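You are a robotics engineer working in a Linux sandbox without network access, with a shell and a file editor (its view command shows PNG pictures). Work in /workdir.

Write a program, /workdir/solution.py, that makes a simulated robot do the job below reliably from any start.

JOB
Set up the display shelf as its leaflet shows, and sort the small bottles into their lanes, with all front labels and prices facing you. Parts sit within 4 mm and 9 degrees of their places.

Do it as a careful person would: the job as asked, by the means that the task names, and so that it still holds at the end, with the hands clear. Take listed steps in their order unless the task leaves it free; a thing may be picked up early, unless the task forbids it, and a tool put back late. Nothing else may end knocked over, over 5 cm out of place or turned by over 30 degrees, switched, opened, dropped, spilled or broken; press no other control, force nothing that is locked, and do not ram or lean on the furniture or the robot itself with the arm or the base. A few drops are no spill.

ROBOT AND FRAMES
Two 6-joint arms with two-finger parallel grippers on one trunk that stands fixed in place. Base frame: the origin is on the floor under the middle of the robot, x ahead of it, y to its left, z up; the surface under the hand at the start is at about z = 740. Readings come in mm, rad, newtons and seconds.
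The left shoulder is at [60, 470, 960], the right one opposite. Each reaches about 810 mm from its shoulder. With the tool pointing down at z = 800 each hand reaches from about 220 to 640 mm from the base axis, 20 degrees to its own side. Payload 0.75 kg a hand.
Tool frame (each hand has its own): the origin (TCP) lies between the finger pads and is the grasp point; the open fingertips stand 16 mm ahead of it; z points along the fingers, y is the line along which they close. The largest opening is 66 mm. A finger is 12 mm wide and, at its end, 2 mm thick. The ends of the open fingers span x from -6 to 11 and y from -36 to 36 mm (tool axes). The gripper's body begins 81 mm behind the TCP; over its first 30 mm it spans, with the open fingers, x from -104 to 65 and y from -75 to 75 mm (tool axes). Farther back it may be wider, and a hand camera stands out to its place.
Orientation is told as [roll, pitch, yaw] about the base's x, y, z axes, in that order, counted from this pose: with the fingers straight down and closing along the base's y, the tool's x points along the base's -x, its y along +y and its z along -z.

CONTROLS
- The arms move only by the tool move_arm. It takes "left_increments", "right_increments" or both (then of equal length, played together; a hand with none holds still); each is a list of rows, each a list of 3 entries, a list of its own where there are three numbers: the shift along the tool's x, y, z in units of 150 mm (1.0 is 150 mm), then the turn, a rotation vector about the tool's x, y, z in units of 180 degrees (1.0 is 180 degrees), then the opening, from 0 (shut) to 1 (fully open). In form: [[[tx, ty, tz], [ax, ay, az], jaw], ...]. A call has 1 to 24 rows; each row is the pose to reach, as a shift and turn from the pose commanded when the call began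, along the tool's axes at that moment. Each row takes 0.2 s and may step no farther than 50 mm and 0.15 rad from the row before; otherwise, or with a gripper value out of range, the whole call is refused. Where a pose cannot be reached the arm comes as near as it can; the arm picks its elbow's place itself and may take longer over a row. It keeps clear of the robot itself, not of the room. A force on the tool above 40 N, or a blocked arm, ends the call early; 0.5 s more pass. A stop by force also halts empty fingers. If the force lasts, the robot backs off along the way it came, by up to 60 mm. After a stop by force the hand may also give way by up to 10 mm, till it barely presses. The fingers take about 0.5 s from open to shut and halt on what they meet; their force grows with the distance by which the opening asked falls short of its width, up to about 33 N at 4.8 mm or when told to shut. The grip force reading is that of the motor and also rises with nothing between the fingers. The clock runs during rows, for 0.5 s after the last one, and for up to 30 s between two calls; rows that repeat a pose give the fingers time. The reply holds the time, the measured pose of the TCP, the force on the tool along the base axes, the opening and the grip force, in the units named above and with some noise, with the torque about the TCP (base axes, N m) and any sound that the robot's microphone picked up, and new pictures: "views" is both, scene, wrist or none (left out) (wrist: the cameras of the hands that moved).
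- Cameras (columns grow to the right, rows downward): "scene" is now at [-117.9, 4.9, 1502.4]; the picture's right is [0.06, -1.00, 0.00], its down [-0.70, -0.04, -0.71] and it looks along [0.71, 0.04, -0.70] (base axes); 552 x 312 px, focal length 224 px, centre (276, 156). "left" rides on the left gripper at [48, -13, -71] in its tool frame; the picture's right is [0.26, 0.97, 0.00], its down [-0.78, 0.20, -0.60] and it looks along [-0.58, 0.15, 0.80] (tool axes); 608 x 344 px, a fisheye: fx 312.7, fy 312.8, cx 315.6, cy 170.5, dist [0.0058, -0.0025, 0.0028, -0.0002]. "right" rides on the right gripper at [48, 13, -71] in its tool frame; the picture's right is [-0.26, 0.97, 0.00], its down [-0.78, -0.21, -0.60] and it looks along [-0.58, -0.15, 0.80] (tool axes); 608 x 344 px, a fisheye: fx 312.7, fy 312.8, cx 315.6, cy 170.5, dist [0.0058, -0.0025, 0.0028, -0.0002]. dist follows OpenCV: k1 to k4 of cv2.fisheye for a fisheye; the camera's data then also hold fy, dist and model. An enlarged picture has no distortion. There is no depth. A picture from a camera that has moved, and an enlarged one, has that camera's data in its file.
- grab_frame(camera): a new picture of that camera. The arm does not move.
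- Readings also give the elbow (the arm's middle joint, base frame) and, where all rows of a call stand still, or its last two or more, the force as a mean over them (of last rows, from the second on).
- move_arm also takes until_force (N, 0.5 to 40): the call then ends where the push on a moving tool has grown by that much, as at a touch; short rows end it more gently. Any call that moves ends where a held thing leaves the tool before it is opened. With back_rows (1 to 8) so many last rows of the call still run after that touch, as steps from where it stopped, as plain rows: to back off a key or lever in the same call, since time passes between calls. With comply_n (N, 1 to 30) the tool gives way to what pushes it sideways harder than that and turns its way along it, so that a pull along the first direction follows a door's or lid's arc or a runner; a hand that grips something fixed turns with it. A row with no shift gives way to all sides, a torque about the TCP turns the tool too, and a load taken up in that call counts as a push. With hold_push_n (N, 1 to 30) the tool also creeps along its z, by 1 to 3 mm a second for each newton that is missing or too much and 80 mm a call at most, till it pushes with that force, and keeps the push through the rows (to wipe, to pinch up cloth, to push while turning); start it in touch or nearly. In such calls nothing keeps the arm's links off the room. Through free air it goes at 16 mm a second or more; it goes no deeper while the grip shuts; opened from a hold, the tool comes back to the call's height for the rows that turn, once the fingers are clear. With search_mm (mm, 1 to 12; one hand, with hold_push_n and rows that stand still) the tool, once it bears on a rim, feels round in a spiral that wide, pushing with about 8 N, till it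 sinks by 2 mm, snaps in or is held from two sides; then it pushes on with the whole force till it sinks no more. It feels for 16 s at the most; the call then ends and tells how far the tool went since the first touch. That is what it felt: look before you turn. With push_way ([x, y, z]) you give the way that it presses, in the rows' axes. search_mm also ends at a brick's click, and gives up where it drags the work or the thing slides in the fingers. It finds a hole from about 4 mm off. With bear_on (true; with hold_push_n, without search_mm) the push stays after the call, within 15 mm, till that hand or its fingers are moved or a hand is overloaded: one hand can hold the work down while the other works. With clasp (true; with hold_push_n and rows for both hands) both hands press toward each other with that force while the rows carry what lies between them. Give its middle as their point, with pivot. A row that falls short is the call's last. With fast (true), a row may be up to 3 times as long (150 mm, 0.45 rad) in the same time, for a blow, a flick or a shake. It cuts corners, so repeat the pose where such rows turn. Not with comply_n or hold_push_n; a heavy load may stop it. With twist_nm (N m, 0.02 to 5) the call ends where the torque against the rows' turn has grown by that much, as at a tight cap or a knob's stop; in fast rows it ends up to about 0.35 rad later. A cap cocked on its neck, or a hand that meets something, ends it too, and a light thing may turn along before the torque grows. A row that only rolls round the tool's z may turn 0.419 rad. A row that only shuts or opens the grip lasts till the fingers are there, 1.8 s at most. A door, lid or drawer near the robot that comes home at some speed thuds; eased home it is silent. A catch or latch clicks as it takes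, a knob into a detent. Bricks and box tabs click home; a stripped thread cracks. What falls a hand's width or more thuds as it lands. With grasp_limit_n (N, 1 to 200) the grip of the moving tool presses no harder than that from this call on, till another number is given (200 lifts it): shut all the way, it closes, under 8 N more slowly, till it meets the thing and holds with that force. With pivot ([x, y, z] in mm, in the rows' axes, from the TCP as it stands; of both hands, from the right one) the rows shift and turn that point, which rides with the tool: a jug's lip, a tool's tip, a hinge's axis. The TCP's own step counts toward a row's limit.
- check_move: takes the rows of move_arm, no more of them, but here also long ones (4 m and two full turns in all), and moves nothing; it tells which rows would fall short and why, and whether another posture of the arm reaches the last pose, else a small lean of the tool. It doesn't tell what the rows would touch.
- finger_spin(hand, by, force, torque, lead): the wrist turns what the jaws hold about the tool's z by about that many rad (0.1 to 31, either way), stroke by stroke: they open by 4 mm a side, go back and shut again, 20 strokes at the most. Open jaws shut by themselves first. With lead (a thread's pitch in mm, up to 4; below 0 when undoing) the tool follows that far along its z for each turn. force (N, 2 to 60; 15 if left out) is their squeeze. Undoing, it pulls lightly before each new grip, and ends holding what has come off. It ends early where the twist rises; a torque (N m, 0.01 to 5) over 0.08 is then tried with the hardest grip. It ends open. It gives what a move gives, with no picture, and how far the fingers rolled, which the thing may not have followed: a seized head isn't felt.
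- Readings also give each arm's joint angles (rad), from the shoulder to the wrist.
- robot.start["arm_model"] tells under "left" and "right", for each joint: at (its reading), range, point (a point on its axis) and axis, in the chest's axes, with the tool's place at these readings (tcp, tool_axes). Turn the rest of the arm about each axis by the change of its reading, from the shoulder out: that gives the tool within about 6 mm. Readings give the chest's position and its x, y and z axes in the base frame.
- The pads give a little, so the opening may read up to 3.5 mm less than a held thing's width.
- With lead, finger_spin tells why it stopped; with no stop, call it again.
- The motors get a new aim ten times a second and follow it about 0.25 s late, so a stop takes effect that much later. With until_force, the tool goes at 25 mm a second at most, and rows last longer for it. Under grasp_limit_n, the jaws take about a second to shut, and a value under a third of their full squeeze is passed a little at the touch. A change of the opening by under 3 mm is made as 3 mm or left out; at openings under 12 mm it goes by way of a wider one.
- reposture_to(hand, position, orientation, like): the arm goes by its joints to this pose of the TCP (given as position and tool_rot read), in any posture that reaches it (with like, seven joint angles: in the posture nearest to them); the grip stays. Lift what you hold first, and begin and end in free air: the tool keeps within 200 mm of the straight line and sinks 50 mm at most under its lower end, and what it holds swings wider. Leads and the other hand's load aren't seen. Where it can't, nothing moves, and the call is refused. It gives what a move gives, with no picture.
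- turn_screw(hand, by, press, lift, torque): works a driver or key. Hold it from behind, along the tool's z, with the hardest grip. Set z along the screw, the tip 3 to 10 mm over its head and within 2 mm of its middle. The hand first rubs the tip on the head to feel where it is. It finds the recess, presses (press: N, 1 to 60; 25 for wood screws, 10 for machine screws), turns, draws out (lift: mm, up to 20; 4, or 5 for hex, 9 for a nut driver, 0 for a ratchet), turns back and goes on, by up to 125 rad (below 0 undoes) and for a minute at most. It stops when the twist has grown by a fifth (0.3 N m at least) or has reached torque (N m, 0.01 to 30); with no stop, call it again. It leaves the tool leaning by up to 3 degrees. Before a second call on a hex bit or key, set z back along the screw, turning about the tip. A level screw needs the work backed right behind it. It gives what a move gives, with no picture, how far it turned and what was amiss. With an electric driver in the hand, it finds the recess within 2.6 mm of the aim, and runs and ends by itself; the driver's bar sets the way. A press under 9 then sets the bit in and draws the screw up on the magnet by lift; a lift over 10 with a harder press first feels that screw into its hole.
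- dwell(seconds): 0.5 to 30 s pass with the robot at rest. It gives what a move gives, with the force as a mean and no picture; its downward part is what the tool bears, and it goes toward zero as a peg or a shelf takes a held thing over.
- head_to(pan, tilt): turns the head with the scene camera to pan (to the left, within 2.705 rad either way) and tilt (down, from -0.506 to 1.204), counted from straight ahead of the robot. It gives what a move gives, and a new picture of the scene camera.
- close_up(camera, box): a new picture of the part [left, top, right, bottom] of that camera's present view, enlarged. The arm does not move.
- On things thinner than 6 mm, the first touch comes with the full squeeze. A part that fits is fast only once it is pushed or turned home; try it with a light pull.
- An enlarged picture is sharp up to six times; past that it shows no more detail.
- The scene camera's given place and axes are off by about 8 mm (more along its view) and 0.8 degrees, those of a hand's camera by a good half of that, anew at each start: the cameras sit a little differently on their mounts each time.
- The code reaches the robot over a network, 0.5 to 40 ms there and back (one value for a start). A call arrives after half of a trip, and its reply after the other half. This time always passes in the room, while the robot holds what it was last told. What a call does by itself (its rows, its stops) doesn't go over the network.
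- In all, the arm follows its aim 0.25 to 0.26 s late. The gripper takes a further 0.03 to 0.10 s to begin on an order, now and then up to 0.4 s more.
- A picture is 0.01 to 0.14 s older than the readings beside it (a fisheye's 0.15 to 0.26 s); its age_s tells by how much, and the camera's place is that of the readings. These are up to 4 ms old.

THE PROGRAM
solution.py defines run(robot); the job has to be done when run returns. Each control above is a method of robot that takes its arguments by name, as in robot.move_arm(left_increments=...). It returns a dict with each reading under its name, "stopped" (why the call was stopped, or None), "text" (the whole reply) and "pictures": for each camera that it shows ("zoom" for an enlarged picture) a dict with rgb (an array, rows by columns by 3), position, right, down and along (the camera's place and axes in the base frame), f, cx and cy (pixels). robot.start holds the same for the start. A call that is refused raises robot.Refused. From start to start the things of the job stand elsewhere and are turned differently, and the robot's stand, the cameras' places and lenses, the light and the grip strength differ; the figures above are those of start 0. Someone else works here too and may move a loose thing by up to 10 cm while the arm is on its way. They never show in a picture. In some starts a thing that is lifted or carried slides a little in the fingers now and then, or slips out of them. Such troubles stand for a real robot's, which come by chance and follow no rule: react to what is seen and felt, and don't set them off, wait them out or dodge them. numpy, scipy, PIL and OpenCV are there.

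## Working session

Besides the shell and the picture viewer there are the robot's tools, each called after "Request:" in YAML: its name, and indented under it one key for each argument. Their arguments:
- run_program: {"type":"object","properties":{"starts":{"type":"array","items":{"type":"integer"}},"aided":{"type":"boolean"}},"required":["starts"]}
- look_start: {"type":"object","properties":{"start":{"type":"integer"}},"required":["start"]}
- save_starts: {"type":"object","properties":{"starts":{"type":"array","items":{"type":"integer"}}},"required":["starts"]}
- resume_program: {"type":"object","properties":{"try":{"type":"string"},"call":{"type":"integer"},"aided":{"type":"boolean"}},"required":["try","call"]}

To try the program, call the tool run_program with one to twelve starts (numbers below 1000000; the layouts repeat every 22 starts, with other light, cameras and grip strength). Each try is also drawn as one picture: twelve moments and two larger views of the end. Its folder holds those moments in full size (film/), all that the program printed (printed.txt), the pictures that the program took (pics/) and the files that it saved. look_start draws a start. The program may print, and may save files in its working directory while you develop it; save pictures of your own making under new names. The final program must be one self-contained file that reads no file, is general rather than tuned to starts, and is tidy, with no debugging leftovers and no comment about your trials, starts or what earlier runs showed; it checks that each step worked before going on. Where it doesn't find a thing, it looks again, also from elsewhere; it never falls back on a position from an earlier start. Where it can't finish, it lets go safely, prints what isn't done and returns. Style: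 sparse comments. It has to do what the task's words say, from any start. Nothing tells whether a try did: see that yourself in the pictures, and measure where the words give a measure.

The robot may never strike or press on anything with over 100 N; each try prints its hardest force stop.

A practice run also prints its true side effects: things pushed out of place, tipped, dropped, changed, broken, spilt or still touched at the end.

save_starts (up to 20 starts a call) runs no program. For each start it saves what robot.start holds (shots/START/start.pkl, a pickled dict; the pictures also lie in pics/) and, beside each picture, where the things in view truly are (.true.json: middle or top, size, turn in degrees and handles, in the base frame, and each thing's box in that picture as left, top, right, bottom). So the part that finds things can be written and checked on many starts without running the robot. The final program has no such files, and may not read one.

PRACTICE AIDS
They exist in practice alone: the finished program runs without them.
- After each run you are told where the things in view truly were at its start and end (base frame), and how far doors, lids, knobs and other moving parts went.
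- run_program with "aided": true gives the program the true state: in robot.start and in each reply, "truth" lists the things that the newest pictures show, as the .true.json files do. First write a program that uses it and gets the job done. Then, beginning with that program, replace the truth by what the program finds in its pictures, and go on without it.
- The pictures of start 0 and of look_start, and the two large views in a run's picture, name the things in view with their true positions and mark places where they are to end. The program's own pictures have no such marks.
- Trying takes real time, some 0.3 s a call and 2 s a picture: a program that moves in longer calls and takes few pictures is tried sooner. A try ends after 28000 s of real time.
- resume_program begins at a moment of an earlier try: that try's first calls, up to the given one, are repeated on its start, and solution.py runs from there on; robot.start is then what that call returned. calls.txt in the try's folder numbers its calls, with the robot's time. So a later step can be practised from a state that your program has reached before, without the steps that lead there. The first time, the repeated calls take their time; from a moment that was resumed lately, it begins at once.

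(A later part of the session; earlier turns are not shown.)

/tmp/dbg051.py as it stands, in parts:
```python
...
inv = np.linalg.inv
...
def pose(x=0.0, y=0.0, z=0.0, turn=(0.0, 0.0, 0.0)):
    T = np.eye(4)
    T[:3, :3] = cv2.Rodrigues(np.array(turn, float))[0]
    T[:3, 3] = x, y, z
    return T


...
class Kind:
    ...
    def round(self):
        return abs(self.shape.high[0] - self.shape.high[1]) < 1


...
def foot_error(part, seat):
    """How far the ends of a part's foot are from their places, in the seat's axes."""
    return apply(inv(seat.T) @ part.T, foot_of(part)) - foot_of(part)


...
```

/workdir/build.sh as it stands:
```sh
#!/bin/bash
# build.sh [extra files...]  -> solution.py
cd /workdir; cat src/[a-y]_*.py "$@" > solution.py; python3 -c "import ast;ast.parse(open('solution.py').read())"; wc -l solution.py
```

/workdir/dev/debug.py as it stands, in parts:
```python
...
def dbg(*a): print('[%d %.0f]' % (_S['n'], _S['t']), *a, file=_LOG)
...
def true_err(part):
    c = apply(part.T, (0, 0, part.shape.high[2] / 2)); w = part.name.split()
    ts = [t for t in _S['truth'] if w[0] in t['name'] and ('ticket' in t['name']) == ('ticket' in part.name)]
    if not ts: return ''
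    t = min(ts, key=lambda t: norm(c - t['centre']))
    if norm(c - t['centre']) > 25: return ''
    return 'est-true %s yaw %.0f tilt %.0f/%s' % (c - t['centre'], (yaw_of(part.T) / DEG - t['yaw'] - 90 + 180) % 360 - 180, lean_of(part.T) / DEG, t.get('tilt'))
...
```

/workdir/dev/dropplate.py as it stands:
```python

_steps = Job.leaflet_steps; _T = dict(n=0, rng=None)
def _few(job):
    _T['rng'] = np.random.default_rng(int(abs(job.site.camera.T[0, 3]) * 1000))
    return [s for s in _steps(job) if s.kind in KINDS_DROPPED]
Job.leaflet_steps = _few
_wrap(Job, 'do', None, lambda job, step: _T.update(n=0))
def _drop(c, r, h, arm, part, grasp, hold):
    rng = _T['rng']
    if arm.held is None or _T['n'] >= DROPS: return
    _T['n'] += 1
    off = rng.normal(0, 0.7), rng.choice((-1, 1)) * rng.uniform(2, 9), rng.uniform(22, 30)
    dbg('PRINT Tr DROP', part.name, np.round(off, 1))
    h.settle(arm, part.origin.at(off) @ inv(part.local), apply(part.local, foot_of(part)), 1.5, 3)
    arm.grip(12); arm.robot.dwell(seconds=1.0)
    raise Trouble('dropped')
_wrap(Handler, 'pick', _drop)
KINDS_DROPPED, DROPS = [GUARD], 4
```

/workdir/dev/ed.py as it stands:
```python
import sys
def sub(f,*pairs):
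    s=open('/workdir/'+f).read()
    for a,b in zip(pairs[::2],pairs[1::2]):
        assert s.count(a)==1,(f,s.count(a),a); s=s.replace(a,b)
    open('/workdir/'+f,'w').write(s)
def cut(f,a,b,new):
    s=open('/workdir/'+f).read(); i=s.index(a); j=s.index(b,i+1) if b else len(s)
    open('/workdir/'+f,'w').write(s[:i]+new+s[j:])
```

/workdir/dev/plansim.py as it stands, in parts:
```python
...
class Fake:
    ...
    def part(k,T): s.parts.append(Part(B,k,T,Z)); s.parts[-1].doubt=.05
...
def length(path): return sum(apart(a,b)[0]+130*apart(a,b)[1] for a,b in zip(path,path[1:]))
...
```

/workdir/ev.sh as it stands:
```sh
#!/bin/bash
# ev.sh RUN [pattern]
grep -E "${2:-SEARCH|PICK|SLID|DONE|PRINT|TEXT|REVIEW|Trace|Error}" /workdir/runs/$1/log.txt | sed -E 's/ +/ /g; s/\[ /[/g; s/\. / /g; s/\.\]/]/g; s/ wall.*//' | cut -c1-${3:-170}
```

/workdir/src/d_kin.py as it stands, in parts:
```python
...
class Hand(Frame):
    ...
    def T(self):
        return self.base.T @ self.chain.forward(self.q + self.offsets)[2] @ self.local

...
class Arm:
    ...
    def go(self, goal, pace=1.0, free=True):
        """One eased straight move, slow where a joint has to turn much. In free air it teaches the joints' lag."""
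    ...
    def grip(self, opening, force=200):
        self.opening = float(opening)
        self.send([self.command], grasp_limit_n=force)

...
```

Request:
run_program:
  starts: [4,26,0,7]
  aided: true

```text
start 4: the program ran to its end; ended at 154 s after 115 calls; force stops 0; side effects: none; picture: runs/054_start4/film.png
truly, at the start (base frame, mm): lane divider middle [359.0, 380.0, 775.0], turned -93.0 degrees; lane divider middle [393.0, 378.0, 775.0], turned -93.0 degrees; lane divider middle [427.0, 377.0, 775.0], turned -93.0 degrees; front guard middle [642.0, 86.0, 768.0], turned -84.0 degrees; toilet cleaner ticket middle [386.0, -265.0, 771.0], turned -75.0 degrees; bathroom cleaner ticket middle [315.0, -185.0, 771.0], turned -75.0 degrees; bleach ticket middle [340.0, -278.0, 771.0], turned -75.0 degrees; floor cleaner ticket middle [361.0, -173.0, 771.0], turned -75.0 degrees; small bleach bottle middle [537.0, 521.0, 837.0], turned 49.0 degrees; small toilet cleaner bottle middle [535.0, 435.0, 829.0], turned -83.0 degrees; small floor cleaner bottle middle [534.0, 345.0, 829.0], turned 81.0 degrees; small bathroom cleaner bottle middle [615.0, 520.0, 829.0], turned -105.0 degrees; small toilet cleaner bottle middle [614.0, 431.0, 829.0], turned 104.0 degrees; small bleach bottle middle [612.0, 344.0, 837.0], turned -161.0 degrees; small bathroom cleaner bottle middle [540.0, -191.0, 829.0], turned 98.0 degrees; small floor cleaner bottle middle [543.0, -279.0, 829.0], turned -98.0 degrees
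truly, at the end (base frame, mm): lane divider middle [359.0, 380.0, 775.0], turned -93.0 degrees; lane divider middle [393.0, 378.0, 775.0], turned -93.0 degrees; lane divider middle [427.0, 377.0, 775.0], turned -93.0 degrees; front guard middle [408.0, 64.0, 776.0], turned -90.0 degrees; toilet cleaner ticket middle [386.0, -265.0, 771.0], turned -75.0 degrees; bathroom cleaner ticket middle [315.0, -185.0, 771.0], turned -75.0 degrees; bleach ticket middle [340.0, -278.0, 771.0], turned -75.0 degrees; floor cleaner ticket middle [361.0, -173.0, 771.0], turned -75.0 degrees; small bleach bottle middle [537.0, 521.0, 837.0], turned 49.0 degrees; small toilet cleaner bottle middle [535.0, 435.0, 829.0], turned -83.0 degrees; small floor cleaner bottle middle [534.0, 345.0, 829.0], turned 81.0 degrees; small bathroom cleaner bottle middle [615.0, 520.0, 829.0], turned -105.0 degrees; small toilet cleaner bottle middle [614.0, 431.0, 829.0], turned 104.0 degrees; small bleach bottle middle [612.0, 344.0, 837.0], turned -161.0 degrees; small bathroom cleaner bottle middle [540.0, -191.0, 829.0], turned 98.0 degrees; small floor cleaner bottle middle [543.0, -279.0, 829.0], turned -98.0 degrees
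The display is set up.

start 26: the program ran to its end; ended at 150 s after 113 calls; force stops 0; side effects: none; picture: runs/054_start26/film.png
truly, at the start (base frame, mm): lane divider middle [359.0, 380.0, 775.0], turned -93.0 degrees; lane divider middle [393.0, 378.0, 775.0], turned -93.0 degrees; lane divider middle [427.0, 377.0, 775.0], turned -93.0 degrees; front guard middle [642.0, 86.0, 768.0], turned -84.0 degrees; toilet cleaner ticket middle [386.0, -266.0, 771.0], turned -75.0 degrees; bathroom cleaner ticket middle [315.0, -185.0, 771.0], turned -75.0 degrees; bleach ticket middle [340.0, -278.0, 771.0], turned -75.0 degrees; floor cleaner ticket middle [361.0, -173.0, 771.0], turned -75.0 degrees; small bleach bottle middle [537.0, 521.0, 837.0], turned 49.0 degrees; small toilet cleaner bottle middle [535.0, 434.0, 829.0], turned -83.0 degrees; small floor cleaner bottle middle [534.0, 345.0, 829.0], turned 81.0 degrees; small bathroom cleaner bottle middle [615.0, 520.0, 829.0], turned -105.0 degrees; small toilet cleaner bottle middle [614.0, 430.0, 829.0], turned 104.0 degrees; small bleach bottle middle [612.0, 344.0, 837.0], turned -161.0 degrees; small bathroom cleaner bottle middle [540.0, -192.0, 829.0], turned 98.0 degrees; small floor cleaner bottle middle [543.0, -279.0, 829.0], turned -98.0 degrees
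truly, at the end (base frame, mm): lane divider middle [359.0, 380.0, 775.0], turned -93.0 degrees; lane divider middle [393.0, 378.0, 775.0], turned -93.0 degrees; lane divider middle [427.0, 377.0, 775.0], turned -93.0 degrees; front guard middle [408.0, 65.0, 776.0], turned -90.0 degrees; toilet cleaner ticket middle [386.0, -266.0, 771.0], turned -75.0 degrees; bathroom cleaner ticket middle [315.0, -185.0, 771.0], turned -75.0 degrees; bleach ticket middle [340.0, -278.0, 771.0], turned -75.0 degrees; floor cleaner ticket middle [361.0, -173.0, 771.0], turned -75.0 degrees; small bleach bottle middle [537.0, 521.0, 837.0], turned 49.0 degrees; small toilet cleaner bottle middle [535.0, 434.0, 829.0], turned -83.0 degrees; small floor cleaner bottle middle [534.0, 345.0, 829.0], turned 81.0 degrees; small bathroom cleaner bottle middle [615.0, 520.0, 829.0], turned -105.0 degrees; small toilet cleaner bottle middle [614.0, 430.0, 829.0], turned 104.0 degrees; small bleach bottle middle [612.0, 344.0, 837.0], turned -161.0 degrees; small bathroom cleaner bottle middle [540.0, -192.0, 829.0], turned 98.0 degrees; small floor cleaner bottle middle [543.0, -279.0, 829.0], turned -98.0 degrees
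The display is set up.

start 0: the program ran to its end; ended at 155 s after 115 calls; force stops 0; side effects: none; picture: runs/054_start0/film.png
truly, at the start (base frame, mm): lane divider middle [298.0, 275.0, 775.0], turned -107.0 degrees; lane divider middle [330.0, 265.0, 775.0], turned -107.0 degrees; lane divider middle [363.0, 255.0, 775.0], turned -107.0 degrees; front guard middle [679.0, 77.0, 768.0], turned -88.0 degrees; toilet cleaner ticket middle [436.0, -293.0, 771.0], turned -96.0 degrees; bathroom cleaner ticket middle [399.0, -193.0, 771.0], turned -96.0 degrees; bleach ticket middle [389.0, -288.0, 771.0], turned -96.0 degrees; floor cleaner ticket middle [447.0, -198.0, 771.0], turned -96.0 degrees; small bleach bottle middle [573.0, 516.0, 837.0], turned 53.0 degrees; small toilet cleaner bottle middle [577.0, 429.0, 829.0], turned -79.0 degrees; small floor cleaner bottle middle [582.0, 340.0, 829.0], turned 85.0 degrees; small bathroom cleaner bottle middle [651.0, 520.0, 829.0], turned -101.0 degrees; small toilet cleaner bottle middle [656.0, 431.0, 829.0], turned 108.0 degrees; small bleach bottle middle [660.0, 344.0, 837.0], turned -157.0 degrees; small bathroom cleaner bottle middle [567.0, -182.0, 829.0], turned 95.0 degrees; small floor cleaner bottle middle [565.0, -270.0, 829.0], turned -101.0 degrees
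truly, at the end (base frame, mm): lane divider middle [298.0, 275.0, 775.0], turned -107.0 degrees; lane divider middle [330.0, 265.0, 775.0], turned -107.0 degrees; lane divider middle [363.0, 255.0, 775.0], turned -107.0 degrees; front guard middle [458.0, 66.0, 776.0], turned -90.0 degrees; toilet cleaner ticket middle [436.0, -293.0, 771.0], turned -96.0 degrees; bathroom cleaner ticket middle [399.0, -193.0, 771.0], turned -96.0 degrees; bleach ticket middle [389.0, -288.0, 771.0], turned -96.0 degrees; floor cleaner ticket middle [447.0, -198.0, 771.0], turned -96.0 degrees; small bleach bottle middle [573.0, 516.0, 837.0], turned 53.0 degrees; small toilet cleaner bottle middle [577.0, 429.0, 829.0], turned -79.0 degrees; small floor cleaner bottle middle [582.0, 340.0, 829.0], turned 85.0 degrees; small bathroom cleaner bottle middle [651.0, 520.0, 829.0], turned -101.0 degrees; small toilet cleaner bottle middle [656.0, 431.0, 829.0], turned 108.0 degrees; small bleach bottle middle [660.0, 344.0, 837.0], turned -157.0 degrees; small bathroom cleaner bottle middle [567.0, -182.0, 829.0], turned 95.0 degrees; small floor cleaner bottle middle [565.0, -270.0, 829.0], turned -101.0 degrees
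The display is set up.

start 7: the program ran to its end; ended at 147 s after 112 calls; force stops 0; side effects: none; picture: runs/054_start7/film.png
truly, at the start (base frame, mm): lane divider middle [386.0, 389.0, 775.0], turned -96.0 degrees; lane divider middle [420.0, 385.0, 775.0], turned -96.0 degrees; lane divider middle [454.0, 382.0, 775.0], turned -96.0 degrees; front guard middle [641.0, 58.0, 768.0], turned -86.0 degrees; toilet cleaner ticket middle [359.0, -310.0, 771.0], turned -115.0 degrees; bathroom cleaner ticket middle [355.0, -203.0, 771.0], turned -115.0 degrees; bleach ticket middle [315.0, -290.0, 771.0], turned -115.0 degrees; floor cleaner ticket middle [398.0, -223.0, 771.0], turned -115.0 degrees; small bleach bottle middle [541.0, 516.0, 837.0], turned 56.0 degrees; small toilet cleaner bottle middle [549.0, 429.0, 829.0], turned -76.0 degrees; small floor cleaner bottle middle [558.0, 341.0, 829.0], turned 88.0 degrees; small bathroom cleaner bottle middle [619.0, 524.0, 829.0], turned -98.0 degrees; small toilet cleaner bottle middle [628.0, 435.0, 829.0], turned 111.0 degrees; small bleach bottle middle [636.0, 348.0, 837.0], turned -154.0 degrees; small bathroom cleaner bottle middle [539.0, -180.0, 829.0], turned 96.0 degrees; small floor cleaner bottle middle [539.0, -268.0, 829.0], turned -100.0 degrees
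truly, at the end (base frame, mm): lane divider middle [386.0, 389.0, 775.0], turned -96.0 degrees; lane divider middle [420.0, 385.0, 775.0], turned -96.0 degrees; lane divider middle [454.0, 382.0, 775.0], turned -96.0 degrees; front guard middle [408.0, 64.0, 776.0], turned -90.0 degrees; toilet cleaner ticket middle [359.0, -310.0, 771.0], turned -115.0 degrees; bathroom cleaner ticket middle [355.0, -203.0, 771.0], turned -115.0 degrees; bleach ticket middle [315.0, -290.0, 771.0], turned -115.0 degrees; floor cleaner ticket middle [398.0, -223.0, 771.0], turned -115.0 degrees; small bleach bottle middle [541.0, 516.0, 837.0], turned 56.0 degrees; small toilet cleaner bottle middle [549.0, 429.0, 829.0], turned -76.0 degrees; small floor cleaner bottle middle [558.0, 341.0, 829.0], turned 88.0 degrees; small bathroom cleaner bottle middle [619.0, 524.0, 829.0], turned -98.0 degrees; small toilet cleaner bottle middle [628.0, 435.0, 829.0], turned 111.0 degrees; small bleach bottle middle [636.0, 348.0, 837.0], turned -154.0 degrees; small bathroom cleaner bottle middle [539.0, -180.0, 829.0], turned 96.0 degrees; small floor cleaner bottle middle [539.0, -268.0, 829.0], turned -100.0 degrees
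The display is set up.
```

```bash
cd /workdir; for r in 054_start4 054_start0; do ./ev.sh $r "PICK|SLID|DONE|PRINT|TEXT|REVIEW|Trace|Error|SWUNG" 170; done
```

```text
[65 93] PICK left front guard [641 76 748 0 -0 5] tool z [0.19, -0.48, -0.85] x [0.0, -0.87, 0.49] at [-4 63 34] room 0.06
[78 116] PRINT Tr DROP front guard [-0.2 4.1 22.6]
[78 116] PRINT Trouble: the left arm cannot reach its aim.
[81 118] SWUNG [-0.4 -0.1 -0.4 -0.2 0.5 -0.1] lean 8 pads [0.2 55.6 31.2] est-true [-1.8 -9.3 -0.6] yaw -1 tilt 8/10
[108 145] DONE front guard [-0.3 -0.4 -0.2 -0 1.2 0 ] est-true [-1.4 -6.8 0.4] yaw -0 tilt 1/0
[115 153] REVIEW 0.8/1 shelf [406.2 57.6 740 -0 -0 -0.5]
[115 153] PRINT The display is set up.
[64 93] PICK left front guard [685 73 748 0 -0 1] tool z [0.26, -0.34, -0.91] x [0.07, 0.94, -0.33] at [-6 131 37] room 0.07
[77 117] PRINT Tr DROP front guard [-0.4 -6.3 24.9]
[77 117] PRINT Trouble: the left arm cannot reach its aim.
[80 118] SWUNG [-0 -0 0.4 -0.1 -0 0 ] lean 15 pads [-0.1 131.8 29.2] est-true [7.6 -3.3 0.5] yaw -0 tilt 15/15
[108 146] DONE front guard [-0.2 0.5 -0.1 0 0.4 0 ] est-true [6.1 -3.5 0.5] yaw -0 tilt 0/0
[115 154] REVIEW 0.5/1 shelf [463.9 62 740 -0 -0 -0.2]
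[115 154] PRINT The display is set up.
```

```bash
cd /workdir && python3 - <<'EOF'
import sys; sys.path.insert(0,'dev')
from ed import *
cut('dev/dropplate.py','    off = rng','    arm.grip(12)','''    off = 0, rng.uniform(-4, 8) * np.sign((part.T[:3, 1] @ (arm.shoulder - part.T)[:3, 3])), rng.uniform(-4, 2)
    dbg('PRINT Tr DROP', part.name, np.round(off, 1), foot_error(part, part.origin).ravel(), true_err(part))
    arm.go(part.T @ pose(*off) @ inv(part.local), 0.3, free=False)
''')
EOF
./build.sh dev/debug.py dev/dropplate.py
```

```text
2296 solution.py
```

Request:
run_program:
  starts: [4,0,7]
  aided: true

```text
start 4: the program ran to its end; ended at 243 s after 176 calls; force stops 0; side effects: none; picture: runs/055_start4/film.png
truly, at the start (base frame, mm): lane divider middle [359.0, 380.0, 775.0], turned -93.0 degrees; lane divider middle [393.0, 378.0, 775.0], turned -93.0 degrees; lane divider middle [427.0, 377.0, 775.0], turned -93.0 degrees; front guard middle [642.0, 86.0, 768.0], turned -84.0 degrees; toilet cleaner ticket middle [386.0, -265.0, 771.0], turned -75.0 degrees; bathroom cleaner ticket middle [315.0, -185.0, 771.0], turned -75.0 degrees; bleach ticket middle [340.0, -278.0, 771.0], turned -75.0 degrees; floor cleaner ticket middle [361.0, -173.0, 771.0], turned -75.0 degrees; small bleach bottle middle [537.0, 521.0, 837.0], turned 49.0 degrees; small toilet cleaner bottle middle [535.0, 435.0, 829.0], turned -83.0 degrees; small floor cleaner bottle middle [534.0, 345.0, 829.0], turned 81.0 degrees; small bathroom cleaner bottle middle [615.0, 520.0, 829.0], turned -105.0 degrees; small toilet cleaner bottle middle [614.0, 431.0, 829.0], turned 104.0 degrees; small bleach bottle middle [612.0, 344.0, 837.0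], turned -161.0 degrees; small bathroom cleaner bottle middle [540.0, -191.0, 829.0], turned 98.0 degrees; small floor cleaner bottle middle [543.0, -279.0, 829.0], turned -98.0 degrees
truly, at the end (base frame, mm): lane divider middle [359.0, 380.0, 775.0], turned -93.0 degrees; lane divider middle [393.0, 378.0, 775.0], turned -93.0 degrees; lane divider middle [427.0, 377.0, 775.0], turned -93.0 degrees; front guard middle [408.0, 65.0, 776.0], turned -90.0 degrees; toilet cleaner ticket middle [386.0, -265.0, 771.0], turned -75.0 degrees; bathroom cleaner ticket middle [315.0, -185.0, 771.0], turned -75.0 degrees; bleach ticket middle [340.0, -278.0, 771.0], turned -75.0 degrees; floor cleaner ticket middle [361.0, -173.0, 771.0], turned -75.0 degrees; small bleach bottle middle [537.0, 521.0, 837.0], turned 49.0 degrees; small toilet cleaner bottle middle [535.0, 435.0, 829.0], turned -83.0 degrees; small floor cleaner bottle middle [534.0, 345.0, 829.0], turned 81.0 degrees; small bathroom cleaner bottle middle [615.0, 520.0, 829.0], turned -105.0 degrees; small toilet cleaner bottle middle [614.0, 431.0, 829.0], turned 104.0 degrees; small bleach bottle middle [612.0, 344.0, 837.0], turned -161.0 degrees; small bathroom cleaner bottle middle [540.0, -191.0, 829.0], turned 98.0 degrees; small floor cleaner bottle middle [543.0, -279.0, 829.0], turned -98.0 degrees
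The display is set up.

start 0: the program ran to its end; ended at 157 s after 119 calls; force stops 0; side effects: none; picture: runs/055_start0/film.png
truly, at the start (base frame, mm): lane divider middle [298.0, 275.0, 775.0], turned -107.0 degrees; lane divider middle [330.0, 265.0, 775.0], turned -107.0 degrees; lane divider middle [363.0, 255.0, 775.0], turned -107.0 degrees; front guard middle [679.0, 77.0, 768.0], turned -88.0 degrees; toilet cleaner ticket middle [436.0, -293.0, 771.0], turned -96.0 degrees; bathroom cleaner ticket middle [399.0, -193.0, 771.0], turned -96.0 degrees; bleach ticket middle [389.0, -288.0, 771.0], turned -96.0 degrees; floor cleaner ticket middle [447.0, -198.0, 771.0], turned -96.0 degrees; small bleach bottle middle [573.0, 516.0, 837.0], turned 53.0 degrees; small toilet cleaner bottle middle [577.0, 429.0, 829.0], turned -79.0 degrees; small floor cleaner bottle middle [582.0, 340.0, 829.0], turned 85.0 degrees; small bathroom cleaner bottle middle [651.0, 520.0, 829.0], turned -101.0 degrees; small toilet cleaner bottle middle [656.0, 431.0, 829.0], turned 108.0 degrees; small bleach bottle middle [660.0, 344.0, 837.0], turned -157.0 degrees; small bathroom cleaner bottle middle [567.0, -182.0, 829.0], turned 95.0 degrees; small floor cleaner bottle middle [565.0, -270.0, 829.0], turned -101.0 degrees
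truly, at the end (base frame, mm): lane divider middle [298.0, 275.0, 775.0], turned -107.0 degrees; lane divider middle [330.0, 265.0, 775.0], turned -107.0 degrees; lane divider middle [363.0, 255.0, 775.0], turned -107.0 degrees; front guard middle [458.0, 65.0, 776.0], turned -90.0 degrees; toilet cleaner ticket middle [436.0, -293.0, 771.0], turned -96.0 degrees; bathroom cleaner ticket middle [399.0, -193.0, 771.0], turned -96.0 degrees; bleach ticket middle [389.0, -288.0, 771.0], turned -96.0 degrees; floor cleaner ticket middle [447.0, -198.0, 771.0], turned -96.0 degrees; small bleach bottle middle [573.0, 516.0, 837.0], turned 53.0 degrees; small toilet cleaner bottle middle [577.0, 429.0, 829.0], turned -79.0 degrees; small floor cleaner bottle middle [582.0, 340.0, 829.0], turned 85.0 degrees; small bathroom cleaner bottle middle [651.0, 520.0, 829.0], turned -101.0 degrees; small toilet cleaner bottle middle [656.0, 431.0, 829.0], turned 108.0 degrees; small bleach bottle middle [660.0, 344.0, 837.0], turned -157.0 degrees; small bathroom cleaner bottle middle [567.0, -182.0, 829.0], turned 95.0 degrees; small floor cleaner bottle middle [565.0, -270.0, 829.0], turned -101.0 degrees
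The display is set up.

start 7: the program ran to its end; ended at 152 s after 116 calls; force stops 0; side effects: none; picture: runs/055_start7/film.png
truly, at the start (base frame, mm): lane divider middle [386.0, 389.0, 775.0], turned -96.0 degrees; lane divider middle [420.0, 385.0, 775.0], turned -96.0 degrees; lane divider middle [454.0, 382.0, 775.0], turned -96.0 degrees; front guard middle [641.0, 58.0, 768.0], turned -86.0 degrees; toilet cleaner ticket middle [359.0, -310.0, 771.0], turned -115.0 degrees; bathroom cleaner ticket middle [355.0, -203.0, 771.0], turned -115.0 degrees; bleach ticket middle [315.0, -290.0, 771.0], turned -115.0 degrees; floor cleaner ticket middle [398.0, -223.0, 771.0], turned -115.0 degrees; small bleach bottle middle [541.0, 516.0, 837.0], turned 56.0 degrees; small toilet cleaner bottle middle [549.0, 429.0, 829.0], turned -76.0 degrees; small floor cleaner bottle middle [558.0, 341.0, 829.0], turned 88.0 degrees; small bathroom cleaner bottle middle [619.0, 524.0, 829.0], turned -98.0 degrees; small toilet cleaner bottle middle [628.0, 435.0, 829.0], turned 111.0 degrees; small bleach bottle middle [636.0, 348.0, 837.0], turned -154.0 degrees; small bathroom cleaner bottle middle [539.0, -180.0, 829.0], turned 96.0 degrees; small floor cleaner bottle middle [539.0, -268.0, 829.0], turned -100.0 degrees
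truly, at the end (base frame, mm): lane divider middle [386.0, 389.0, 775.0], turned -96.0 degrees; lane divider middle [420.0, 385.0, 775.0], turned -96.0 degrees; lane divider middle [454.0, 382.0, 775.0], turned -96.0 degrees; front guard middle [408.0, 65.0, 776.0], turned -90.0 degrees; toilet cleaner ticket middle [359.0, -310.0, 771.0], turned -115.0 degrees; bathroom cleaner ticket middle [355.0, -203.0, 771.0], turned -115.0 degrees; bleach ticket middle [315.0, -290.0, 771.0], turned -115.0 degrees; floor cleaner ticket middle [398.0, -223.0, 771.0], turned -115.0 degrees; small bleach bottle middle [541.0, 516.0, 837.0], turned 56.0 degrees; small toilet cleaner bottle middle [549.0, 429.0, 829.0], turned -76.0 degrees; small floor cleaner bottle middle [558.0, 341.0, 829.0], turned 88.0 degrees; small bathroom cleaner bottle middle [619.0, 524.0, 829.0], turned -98.0 degrees; small toilet cleaner bottle middle [628.0, 435.0, 829.0], turned 111.0 degrees; small bleach bottle middle [636.0, 348.0, 837.0], turned -154.0 degrees; small bathroom cleaner bottle middle [539.0, -180.0, 829.0], turned 96.0 degrees; small floor cleaner bottle middle [539.0, -268.0, 829.0], turned -100.0 degrees
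The display is set up.
```

```bash
cd /workdir; for r in runs/055*; do echo $r; ./ev.sh $(basename $r) "PICK|SLID|DONE|PRINT|TEXT|Trace|Error|SWUNG|fit .* front guard" 150 | awk '/fit/{k=$4; if(k==last && $1==n){l=$0; next}; if(l)print l; l=$0; last=k; n=$1; next} {if(l)print l; l=""; last=""; print}' | sed 's/front guard //' | cut -c1-130 | head -44; done
```

```text
runs/055_start0
[45 15] fit scene 0.96 [0 0.2 -0.1 -0 -0.4 -0 ] est-true [6.5 -4.6 0.1] yaw -1 tilt 0/0 0.0s
[64 91] PICK left [685 73 748 0 -0 1] tool z [0.26, -0.34, -0.91] x [0.07, 0.94, -0.33] at [-6 131 37] room 0.07
[72 109] fit scene 0.97 [0 0 -0.1 -0 0 0 ] est-true [6.1 -4.2 0.1] yaw -1 tilt 0/0 0.0s
[72 109] fit left 0.83 [-0.5 -0.3 0.1 0.1 1.2 0.2] est-true [6.1 -4.6 0 ] yaw -0 tilt 1/0 0.0s
[72 109] fit scene 0.97 [0.1 0 -0.1 -0 0 -0 ] est-true [6.2 -4.2 0.1] yaw -1 tilt 0/0 0.0s
[72 109] fit left 0.83 [-0.4 -0.4 0.1 0.1 1.1 0.2] est-true [6.1 -4.6 -0 ] yaw -0 tilt 1/0 0.0s
[78 116] fit scene 0.9 [-0.1 0.5 1.6 0 0.6 -0.1] est-true [6.6 -4.3 -0.8] yaw -0 tilt 12/13 0.0s
[78 116] fit left 0.86 [0.5 -0.3 -0.7 0.5 -0.1 0.3] est-true [7.2 -4.7 -1.3] yaw 0 tilt 12/13 0.0s
[78 116] fit scene 0.91 [-0.7 0.7 2.6 0 0.6 -0.2] est-true [5.7 -4.2 0.1] yaw -0 tilt 12/13 0.0s
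[78 116] fit left 0.85 [0.7 -0.3 -0.9 0.4 -0.1 0.3] est-true [6.6 -4.6 -0.6] yaw 0 tilt 12/13 0.0s
[78 116] PRINT Tr DROP [0 2.4 0.8] [-0.2 -0.1 23.6 4.5 -0 20.5] est-true [7.2 -4.7 -1.3] yaw 0 tilt 12/13
[81 120] PRINT Trouble: dropped.
[84 121] fit scene 0.45 FAIL 0.1s
[84 121] fit left 0.38 FAIL 0.1s
[84 121] fit scene 0.43 FAIL 0.1s
[84 121] fit left 0.52 [-0.4 0.9 -7.9 2.2 -0 -0.2] 0.0s
[84 121] fit scene 0.34 FAIL 0.1s
[84 121] fit left 0.42 FAIL 0.0s
[84 121] fit scene 0.78 [-0.2 -0.8 0 0 0.1 -0.1] est-true [5.5 -4.2 12.3] yaw -0 tilt 12/12 0.0s
[84 121] fit left 0.59 [-0.1 0.2 0.2 -0.1 -0 -0.1] est-true [5.3 -4 12.4] yaw -0 tilt 12/12 0.0s
[84 121] fit scene 0.92 [-0.2 -6.1 21 -12.2 0 -0.1] est-true [8.9 -3.8 -1.9] yaw 0 tilt 13/12 0.0s
[84 121] fit left None FAIL est-true [8.9 -3.8 -1.9] yaw 0 tilt 13/12 0.0s
[84 121] fit scene 0.59 [0.1 2.1 -12.8 4.4 -0 0 ] 0.0s
[84 121] fit left 0.42 FAIL 0.0s
[84 121] fit scene None FAIL 0.0s
[84 121] fit left None FAIL 0.1s
[84 121] SWUNG [-0.3 -0.5 0.2 -0 0 -0.1] lean 12 pads [-0.1 132.6 27.7] est-true [5.3 -4 12.4] yaw -0 tilt 12/12
[87 124] fit scene 0.45 FAIL est-true [3.7 -4.2 11.1] yaw -0 tilt 12/13 0.0s
[87 124] fit left 0.64 [0.1 -0 -0.1 0.1 -0 0 ] est-true [3.8 -4.3 11 ] yaw -0 tilt 12/13 0.0s
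[87 124] fit scene 0.91 [0.7 0.7 -13.1 2.1 -0.5 0.1] est-true [6.9 -4.1 -1.6] yaw 0 tilt 13/13 0.1s
[87 124] fit left 0.86 [-0.2 0 0.1 -0.1 -0 -0.1] est-true [6.6 -4.1 -1.4] yaw -0 tilt 13/13 0.0s
[87 124] SLID [0.4 0.6 -12.7 1.9 -0.5 0 ]
[90 127] fit scene 0.9 [0.6 -0.2 1.2 -0.1 -0.3 0.1] est-true [5.9 -3.4 0.4] yaw -0 tilt 13/13 0.0s
[90 127] fit left 0.85 [-0.1 0.2 -0.1 -0.1 0 -0 ] est-true [5.8 -3.2 0.3] yaw -0 tilt 13/13 0.0s
[90 127] fit scene 0.91 [0.7 -0.2 1.3 0 -0.4 0.2] est-true [6 -3.5 0.5] yaw 0 tilt 13/13 0.1s
[90 127] fit left 0.82 [-0.1 0.3 -0.1 -0.1 0 -0 ] est-true [5.8 -3.2 0.4] yaw -0 tilt 13/13 0.0s
[93 132] fit scene 0.96 [0.4 -0.4 -0.3 -0.1 -0.5 0.1] est-true [6.8 -3.5 0.5] yaw 0 tilt 1/1 0.0s
[93 132] fit left 0.96 [-0 0.1 -0.1 0 0 0 ] est-true [6.8 -3.3 0.4] yaw 0 tilt 1/1 0.0s
[96 134] fit scene 0.98 [0.3 0.2 -0.3 0.1 -0.3 0.1] est-true [6.2 -2.8 0.2] yaw -0 tilt 1/0 0.0s
[96 134] fit left 0.87 [-0.1 -0.1 0 0 0.1 0 ] est-true [6.2 -2.9 0.2] yaw -0 tilt 0/0 0.0s
[99 137] fit scene 0.95 [0 0 -0.2 0 -0.2 -0 ] est-true [6.7 -3.2 -0.3] yaw 0 tilt 0/1 0.0s
[99 137] fit left 0.87 [-0.1 -0 0 0 0.1 0 ] est-true [6.7 -3.3 -0.3] yaw 0 tilt 0/1 0.0s
[99 137] fit scene 0.95 [0.1 -0 -0.3 0 -0.3 -0 ] est-true [6.8 -3.3 -0.4] yaw 0 tilt 0/1 0.1s
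[99 137] fit left 0.86 [-0.1 -0 0 0 0.1 0 ] est-true [6.7 -3.3 -0.4] yaw 0 tilt 0/1 0.0s
runs/055_start4
[46 15] fit scene 0.96 [0.1 0.1 -0.1 0 -0.5 0.1] est-true [-2.7 -10.6 0.1] yaw -1 tilt 1/0 0.0s
[65 91] PICK left [641 76 748 0 -1 5] tool z [0.19, -0.48, -0.85] x [-0.0, -0.87, 0.49] at [-4 63 34] room 0.06
[72 108] fit scene 0.96 [0.1 -0 -0 0 -0.1 0 ] est-true [-1.5 -10.1 0.1] yaw -1 tilt 1/0 0.0s
[72 108] fit left 0.88 [-0 0.2 -0.2 -0 0.1 -0.1] est-true [-1.5 -10.1 0.1] yaw -1 tilt 1/0 0.0s
[72 108] fit scene 0.96 [0 -0.1 -0 0 -0.1 0.1] est-true [-1.5 -10.2 0.1] yaw -1 tilt 1/0 0.0s
[72 108] fit left 0.88 [-0 0.2 -0.2 -0.1 0.1 -0.1] est-true [-1.5 -10.1 0 ] yaw -1 tilt 1/0 0.0s
[78 114] fit scene 0.95 [1.2 -0.1 -0.6 0.5 -1.1 0.3] est-true [-1.4 -10.3 -0.2] yaw -0 tilt 11/9 0.0s
[78 114] fit left 0.76 [-0.1 -0 0.1 -0.2 -0 -0.1] est-true [-1.5 -10.2 -0.1] yaw -0 tilt 11/9 0.0s
[78 114] fit scene 0.95 [1.3 -0.1 -0.6 0.5 -1.2 0.4] est-true [-1.4 -10.3 -0.2] yaw -0 tilt 11/9 0.0s
[78 114] fit left 0.74 [-0.1 0 0 -0.2 -0 -0.1] est-true [-1.5 -10.3 -0.2] yaw -0 tilt 11/9 0.0s
[78 114] PRINT Tr DROP [0 -1.9 -3.2] [2.5 -0.1 25.9 4.3 -0.1 26.3] est-true [-1.5 -10.2 -0.1] yaw -0 tilt 11/9
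[81 119] PRINT Trouble: dropped.
[93 134] fit scene 0.96 [1 0.9 -3.9 0.2 0.1 0.2] est-true [-2.4 -10.4 0.2] yaw -0 tilt 0/0 0.0s
[93 134] PICK left [642 77 748 0 0 6] tool z [0.14, -0.49, -0.86] x [-0.03, 0.87, -0.49] at [-3 84 38] room 0.05
[98 146] fit scene 0.98 [0.5 -0.1 0 0 -0.7 -0 ] est-true [-2.2 -10.5 0.3] yaw -0 tilt 1/0 0.0s
[98 146] fit left 0.84 [-1.5 0.2 -0.9 0.1 2.6 0.1] est-true [-2.7 -10.6 -0.4] yaw -0 tilt 2/0 0.0s
[98 146] fit scene 0.97 [1 -0 -0.2 0 -0.9 -0 ] est-true [-1.8 -10.4 0 ] yaw -0 tilt 1/0 0.0s
[98 146] fit left 0.87 [-4.7 0.3 -1.2 0 7.1 0.1] est-true [-4 -10.5 -1.2] yaw -0 tilt 6/0 0.1s
[107 157] fit scene 0.99 [1.7 0.4 0 0.3 -1.3 0.5] est-true [-1.8 -10.9 -0.2] yaw -0 tilt 6/6 0.0s
[107 157] fit left 0.96 [-1.4 0.1 1.3 -0.3 0.4 -0.3] est-true [-3.3 -10.6 0.9] yaw -1 tilt 6/6 0.0s
[107 157] PRINT Tr DROP [0 -1.5 1.2] [1.4 -0.3 32.8 2.4 -0.3 33 ] est-true [-3.3 -10.6 0.9] yaw -1 tilt 6/6
[110 161] PRINT Trouble: dropped.
[121 177] fit scene 0.97 [-1.2 -0.1 -5.7 -0 -5.5 -0 ] est-true [-3.3 -9.7 -1.7] yaw -1 tilt 6/12 0.0s
[121 177] PICK left [640 75 746 0 -6 5] tool z [0.22, -0.48, -0.85] x [-0.02, -0.87, 0.49] at [-3 63 34] room 0.09
[126 189] fit scene 0.98 [0.1 -0.3 -0.1 0 0 0 ] est-true [-3.1 -10 -1.8] yaw -1 tilt 6/12 0.0s
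[126 189] fit left 0.88 [1.1 -0 -1.3 -0.2 0.1 -0.2] est-true [-1.9 -9.9 -2.9] yaw -1 tilt 5/12 0.0s
[136 200] fit scene 0.91 [-0.6 0.3 2 -0.3 1.5 -0.4] est-true [-2.2 -10 -0.5] yaw -1 tilt 10/11 0.0s
[136 200] fit left 0.83 [0.2 0.1 -0.2 0.6 -0.4 0.5] est-true [-2 -10.2 -0.6] yaw -1 tilt 10/11 0.0s
[136 200] fit scene 0.92 [-1.3 0.2 3 -0.3 1.6 -0.5] est-true [-2.9 -10.2 0.5] yaw -1 tilt 10/11 0.0s
[136 200] fit left 0.84 [0.8 0.1 -0.9 0.8 -0.4 0.5] est-true [-2.1 -10.3 -0.3] yaw -1 tilt 10/11 0.0s
[136 200] PRINT Tr DROP [0 6.6 -3.3] [1 -0.7 25.5 0.2 -0.7 25.7] est-true [-2 -10.2 -0.6] yaw -1 tilt 10/11
[139 206] PRINT Trouble: dropped.
[142 207] fit scene None FAIL 0.0s
[142 207] fit left 0.57 [0.1 -0.4 -6.2 -0.7 -0 -0 ] 0.0s
[142 207] fit scene 0.45 FAIL est-true [-0.8 2.5 -12 ] yaw 2 tilt 32/11 0.0s
[142 207] fit left 0.44 FAIL est-true [-0.8 2.5 -12 ] yaw 2 tilt 32/11 0.1s
[142 207] fit scene 0.86 [-0 -8.4 2 -12.5 -0.1 -0.2] est-true [-2.3 -9.9 0.3] yaw -1 tilt 11/11 0.0s
[142 207] fit left 0.74 [0.1 0 -0.2 0.2 0 0.1] est-true [-2.2 -9.9 0.2] yaw -1 tilt 11/11 0.0s
[142 207] fit scene 0.91 [0.3 0.8 -13.5 2.3 -0.1 0 ] est-true [-2.2 -10.2 0.1] yaw -1 tilt 11/11 0.0s
[142 207] fit left 0.78 [-0.4 0 0.2 -0.3 0.2 -0.2] est-true [-2.5 -10.1 0.4] yaw -1 tilt 11/11 0.0s
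[142 207] fit scene 0.59 [-0.1 1 1.4 0 0 -0 ] 0.0s
[142 207] fit left 0.21 FAIL 0.0s
[142 207] fit scene 0.46 FAIL 0.0s
[142 207] fit left 0.48 FAIL 0.0s
runs/055_start7
[45 13] fit scene 0.95 [-0.1 -0.2 -0.1 0 -0.4 0 ] est-true [-0.7 -9.1 0.1] yaw -0 tilt 0/0 0.0s
[64 89] PICK left [641 49 748 0 -0 4] tool z [0.13, -0.64, -0.76] x [-0.02, -0.77, 0.64] at [-3 63 33] room 0.06
[71 106] fit scene 0.94 [-0 -0 -0 -0 0.1 0 ] est-true [-0.8 -8.6 0.1] yaw -0 tilt 0/0 0.0s
[71 106] fit left 0.98 [0.2 0 -0.1 0 0.3 -0.1] est-true [-0.5 -8.5 -0 ] yaw -0 tilt 0/0 0.0s
[76 112] fit scene 0.97 [-0.5 0.6 -2.5 0.1 -0.1 0.1] est-true [0.9 -7.8 -0.5] yaw -1 tilt 5/5 0.0s
[76 112] fit left 0.68 [0.1 -0 -0.2 0 -0 0 ] est-true [1 -7.8 -0.7] yaw -0 tilt 5/5 0.0s
[76 112] fit scene 0.97 [-0.2 0.5 -3.1 -0.2 0.1 -0 ] est-true [1.3 -7.7 -1.2] yaw -1 tilt 5/5 0.0s
[76 112] fit left 0.74 [-0.4 0 0.3 -0.3 0.1 -0.3] est-true [0.9 -7.6 -0.9] yaw -1 tilt 5/5 0.0s
[76 112] PRINT Tr DROP [0 0.4 -0.7] [-0.8 1.8 18.8 -1.8 1.8 17.8] est-true [1 -7.8 -0.7] yaw -0 tilt 5/5
[79 116] PRINT Trouble: dropped.
[82 116] fit scene 0.42 FAIL est-true [1.2 17.3 -15.6] yaw 1 tilt 45/4 0.0s
[82 116] fit left 0.58 [-0.1 -1.6 -2.2 -2.8 0 -0.1] 0.1s
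[82 116] fit scene 0.45 FAIL est-true [1 6 -6.2] yaw 1 tilt 30/4 0.0s
[82 116] fit left 0.39 FAIL est-true [1 6 -6.2] yaw 1 tilt 30/4 0.1s
[82 116] fit scene 0.66 [-0 -3.6 20 -6.9 0.1 0 ] 0.0s
[82 116] fit left 0.24 FAIL 0.0s
[82 116] fit scene 0.62 [-0.3 0.1 -1.7 0.9 0.4 -0.1] est-true [-0.7 -7.9 17.9] yaw -1 tilt 5/4 0.0s
[82 116] fit left 0.52 [-0.1 0 0.1 -0 -0 -0 ] est-true [-0.8 -7.8 18 ] yaw -1 tilt 5/4 0.0s
[82 116] fit scene 0.38 FAIL 0.0s
[82 116] fit left 0.41 FAIL 0.0s
[82 116] fit scene 0.4 FAIL 0.0s
[82 116] fit left 0.3 FAIL 0.0s
[82 116] fit scene 0.34 FAIL 0.0s
[82 116] fit left None FAIL 0.0s
[82 116] SWUNG [-0.3 0.2 -1.5 0.8 0.3 -0.1] lean 5 pads [0.5 55.4 33.2] est-true [-0.8 -7.8 18 ] yaw -1 tilt 5/4
[85 120] fit scene 0.26 FAIL est-true [-2.1 -6.7 16.1] yaw -2 tilt 5/5 0.0s
[85 120] fit left 0.42 FAIL est-true [-2.1 -6.7 16.1] yaw -2 tilt 5/5 0.0s
[85 120] fit scene 0.89 [1.2 -1.8 -16.2 -1.8 -1.3 0.1] est-true [-0.1 -7.4 0 ] yaw -2 tilt 6/5 0.0s
[85 120] fit left 0.89 [0.5 -0.2 -0.6 0.5 0.1 0.5] est-true [0.5 -7.8 -0.5] yaw -1 tilt 6/5 0.0s
[85 120] SLID [1.6 -2.8 -16.5 -1.4 -1.1 0.7]
[88 125] fit scene 0.94 [0.8 0.4 1.2 0.6 -0.4 -0.2] est-true [0.6 -5.7 -0.2] yaw -0 tilt 1/0 0.0s
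[88 125] fit left 0.83 [0.3 -0 -0.2 0.1 -0.2 0.1] est-true [0.8 -5.7 -0.4] yaw 0 tilt 1/0 0.0s
[88 125] fit scene 0.97 [0.4 0.5 1.9 0.8 -0.5 -0 ] est-true [0.3 -5.6 0.5] yaw 0 tilt 1/0 0.0s
[88 125] fit left 0.84 [0.4 -0.1 -0.5 0.2 -0.2 0.2] est-true [0.8 -5.7 0 ] yaw 0 tilt 1/0 0.0s
[91 128] fit scene 0.97 [0.1 0.1 -0.2 0.1 -0.2 -0 ] est-true [1.1 -6.6 -0.7] yaw -0 tilt 0/1 0.0s
[91 128] fit left 0.96 [0 -0 0.1 -0 -0.1 -0 ] est-true [1.1 -6.6 -0.6] yaw -1 tilt 0/1 0.0s
[94 130] fit scene 0.96 [0.1 0.2 -0.1 0.2 -0.1 -0 ] est-true [0.6 -6.2 -0.7] yaw -1 tilt 0/1 0.0s
[94 130] fit left 0.88 [-0.1 -0 0.2 -0.1 -0.1 -0.1] est-true [0.6 -6.2 -0.5] yaw -1 tilt 0/1 0.0s
[94 130] fit scene 0.96 [0.1 0.2 -0.1 0.2 -0.1 -0 ] est-true [0.7 -6.2 -0.7] yaw -1 tilt 0/1 0.1s
[94 130] fit left 0.85 [-0.4 -0 0.1 -0.4 0.2 -0.3] est-true [0.4 -6.1 -0.6] yaw -1 tilt 0/1 0.0s
[100 136] fit scene 0.96 [-0.1 0.3 -0.5 0.1 0.1 0 ] est-true [0.6 -6.5 -1.2] yaw -0 tilt 0/1 0.0s
[100 136] fit left 0.82 [-0.2 -0.1 -0 -0.2 0.2 -0.2] est-true [0.4 -6.4 -1.2] yaw -1 tilt 0/1 0.0s
[100 136] fit scene 0.97 [-0.1 0.3 -0.5 0.1 0.1 0 ] est-true [0.6 -6.4 -1.2] yaw -0 tilt 0/1 0.1s
[100 136] fit left 0.85 [-0.3 -0.1 -0 -0.3 0.2 -0.2] est-true [0.4 -6.3 -1.2] yaw -1 tilt 0/1 0.0s
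```

```bash
cd /workdir && python3 - <<'EOF'
import sys; sys.path.insert(0,'dev')
from ed import *
sub('dev/dropplate.py','rng.uniform(-4, 8)','rng.uniform(5, 11)','arm.robot.dwell(seconds=1.0)','arm.grip(30); arm.robot.dwell(seconds=1.0); arm.go(pose(-8, 0, 25) @ arm.hand.T, 0.5, free=False)')
EOF
cat > cv.sh <<'EOF'
#!/bin/bash
# cv.sh RUN name : one line per look (shares, final error) and the events
/workdir/ev.sh $1 "PICK|SLID|DONE|PRINT|TEXT|Trace|Error|SWUNG|fit .* $2" 170 | sed "s/ $2//" | awk '$3=="fit"{ if($1!=n && s){print n s,e; s="";e=""}; n=$1; if(length(s)<50)s=s" "substr($4,1,1)$5; if($0~/est-true/ && $0!~/FAIL/){e=$0; sub(/.*est-true/,"e",e); sub(/ [0-9.]+s$/,"",e)}; next} {if(s)print n s,e; s="";e=""; print}' | sed 's/0\././g; s/ tool z.*\] at/ at/' | cut -c1-${3:-120}
EOF
chmod +x cv.sh; ./build.sh dev/debug.py dev/dropplate.py
```

```text
2296 solution.py
```

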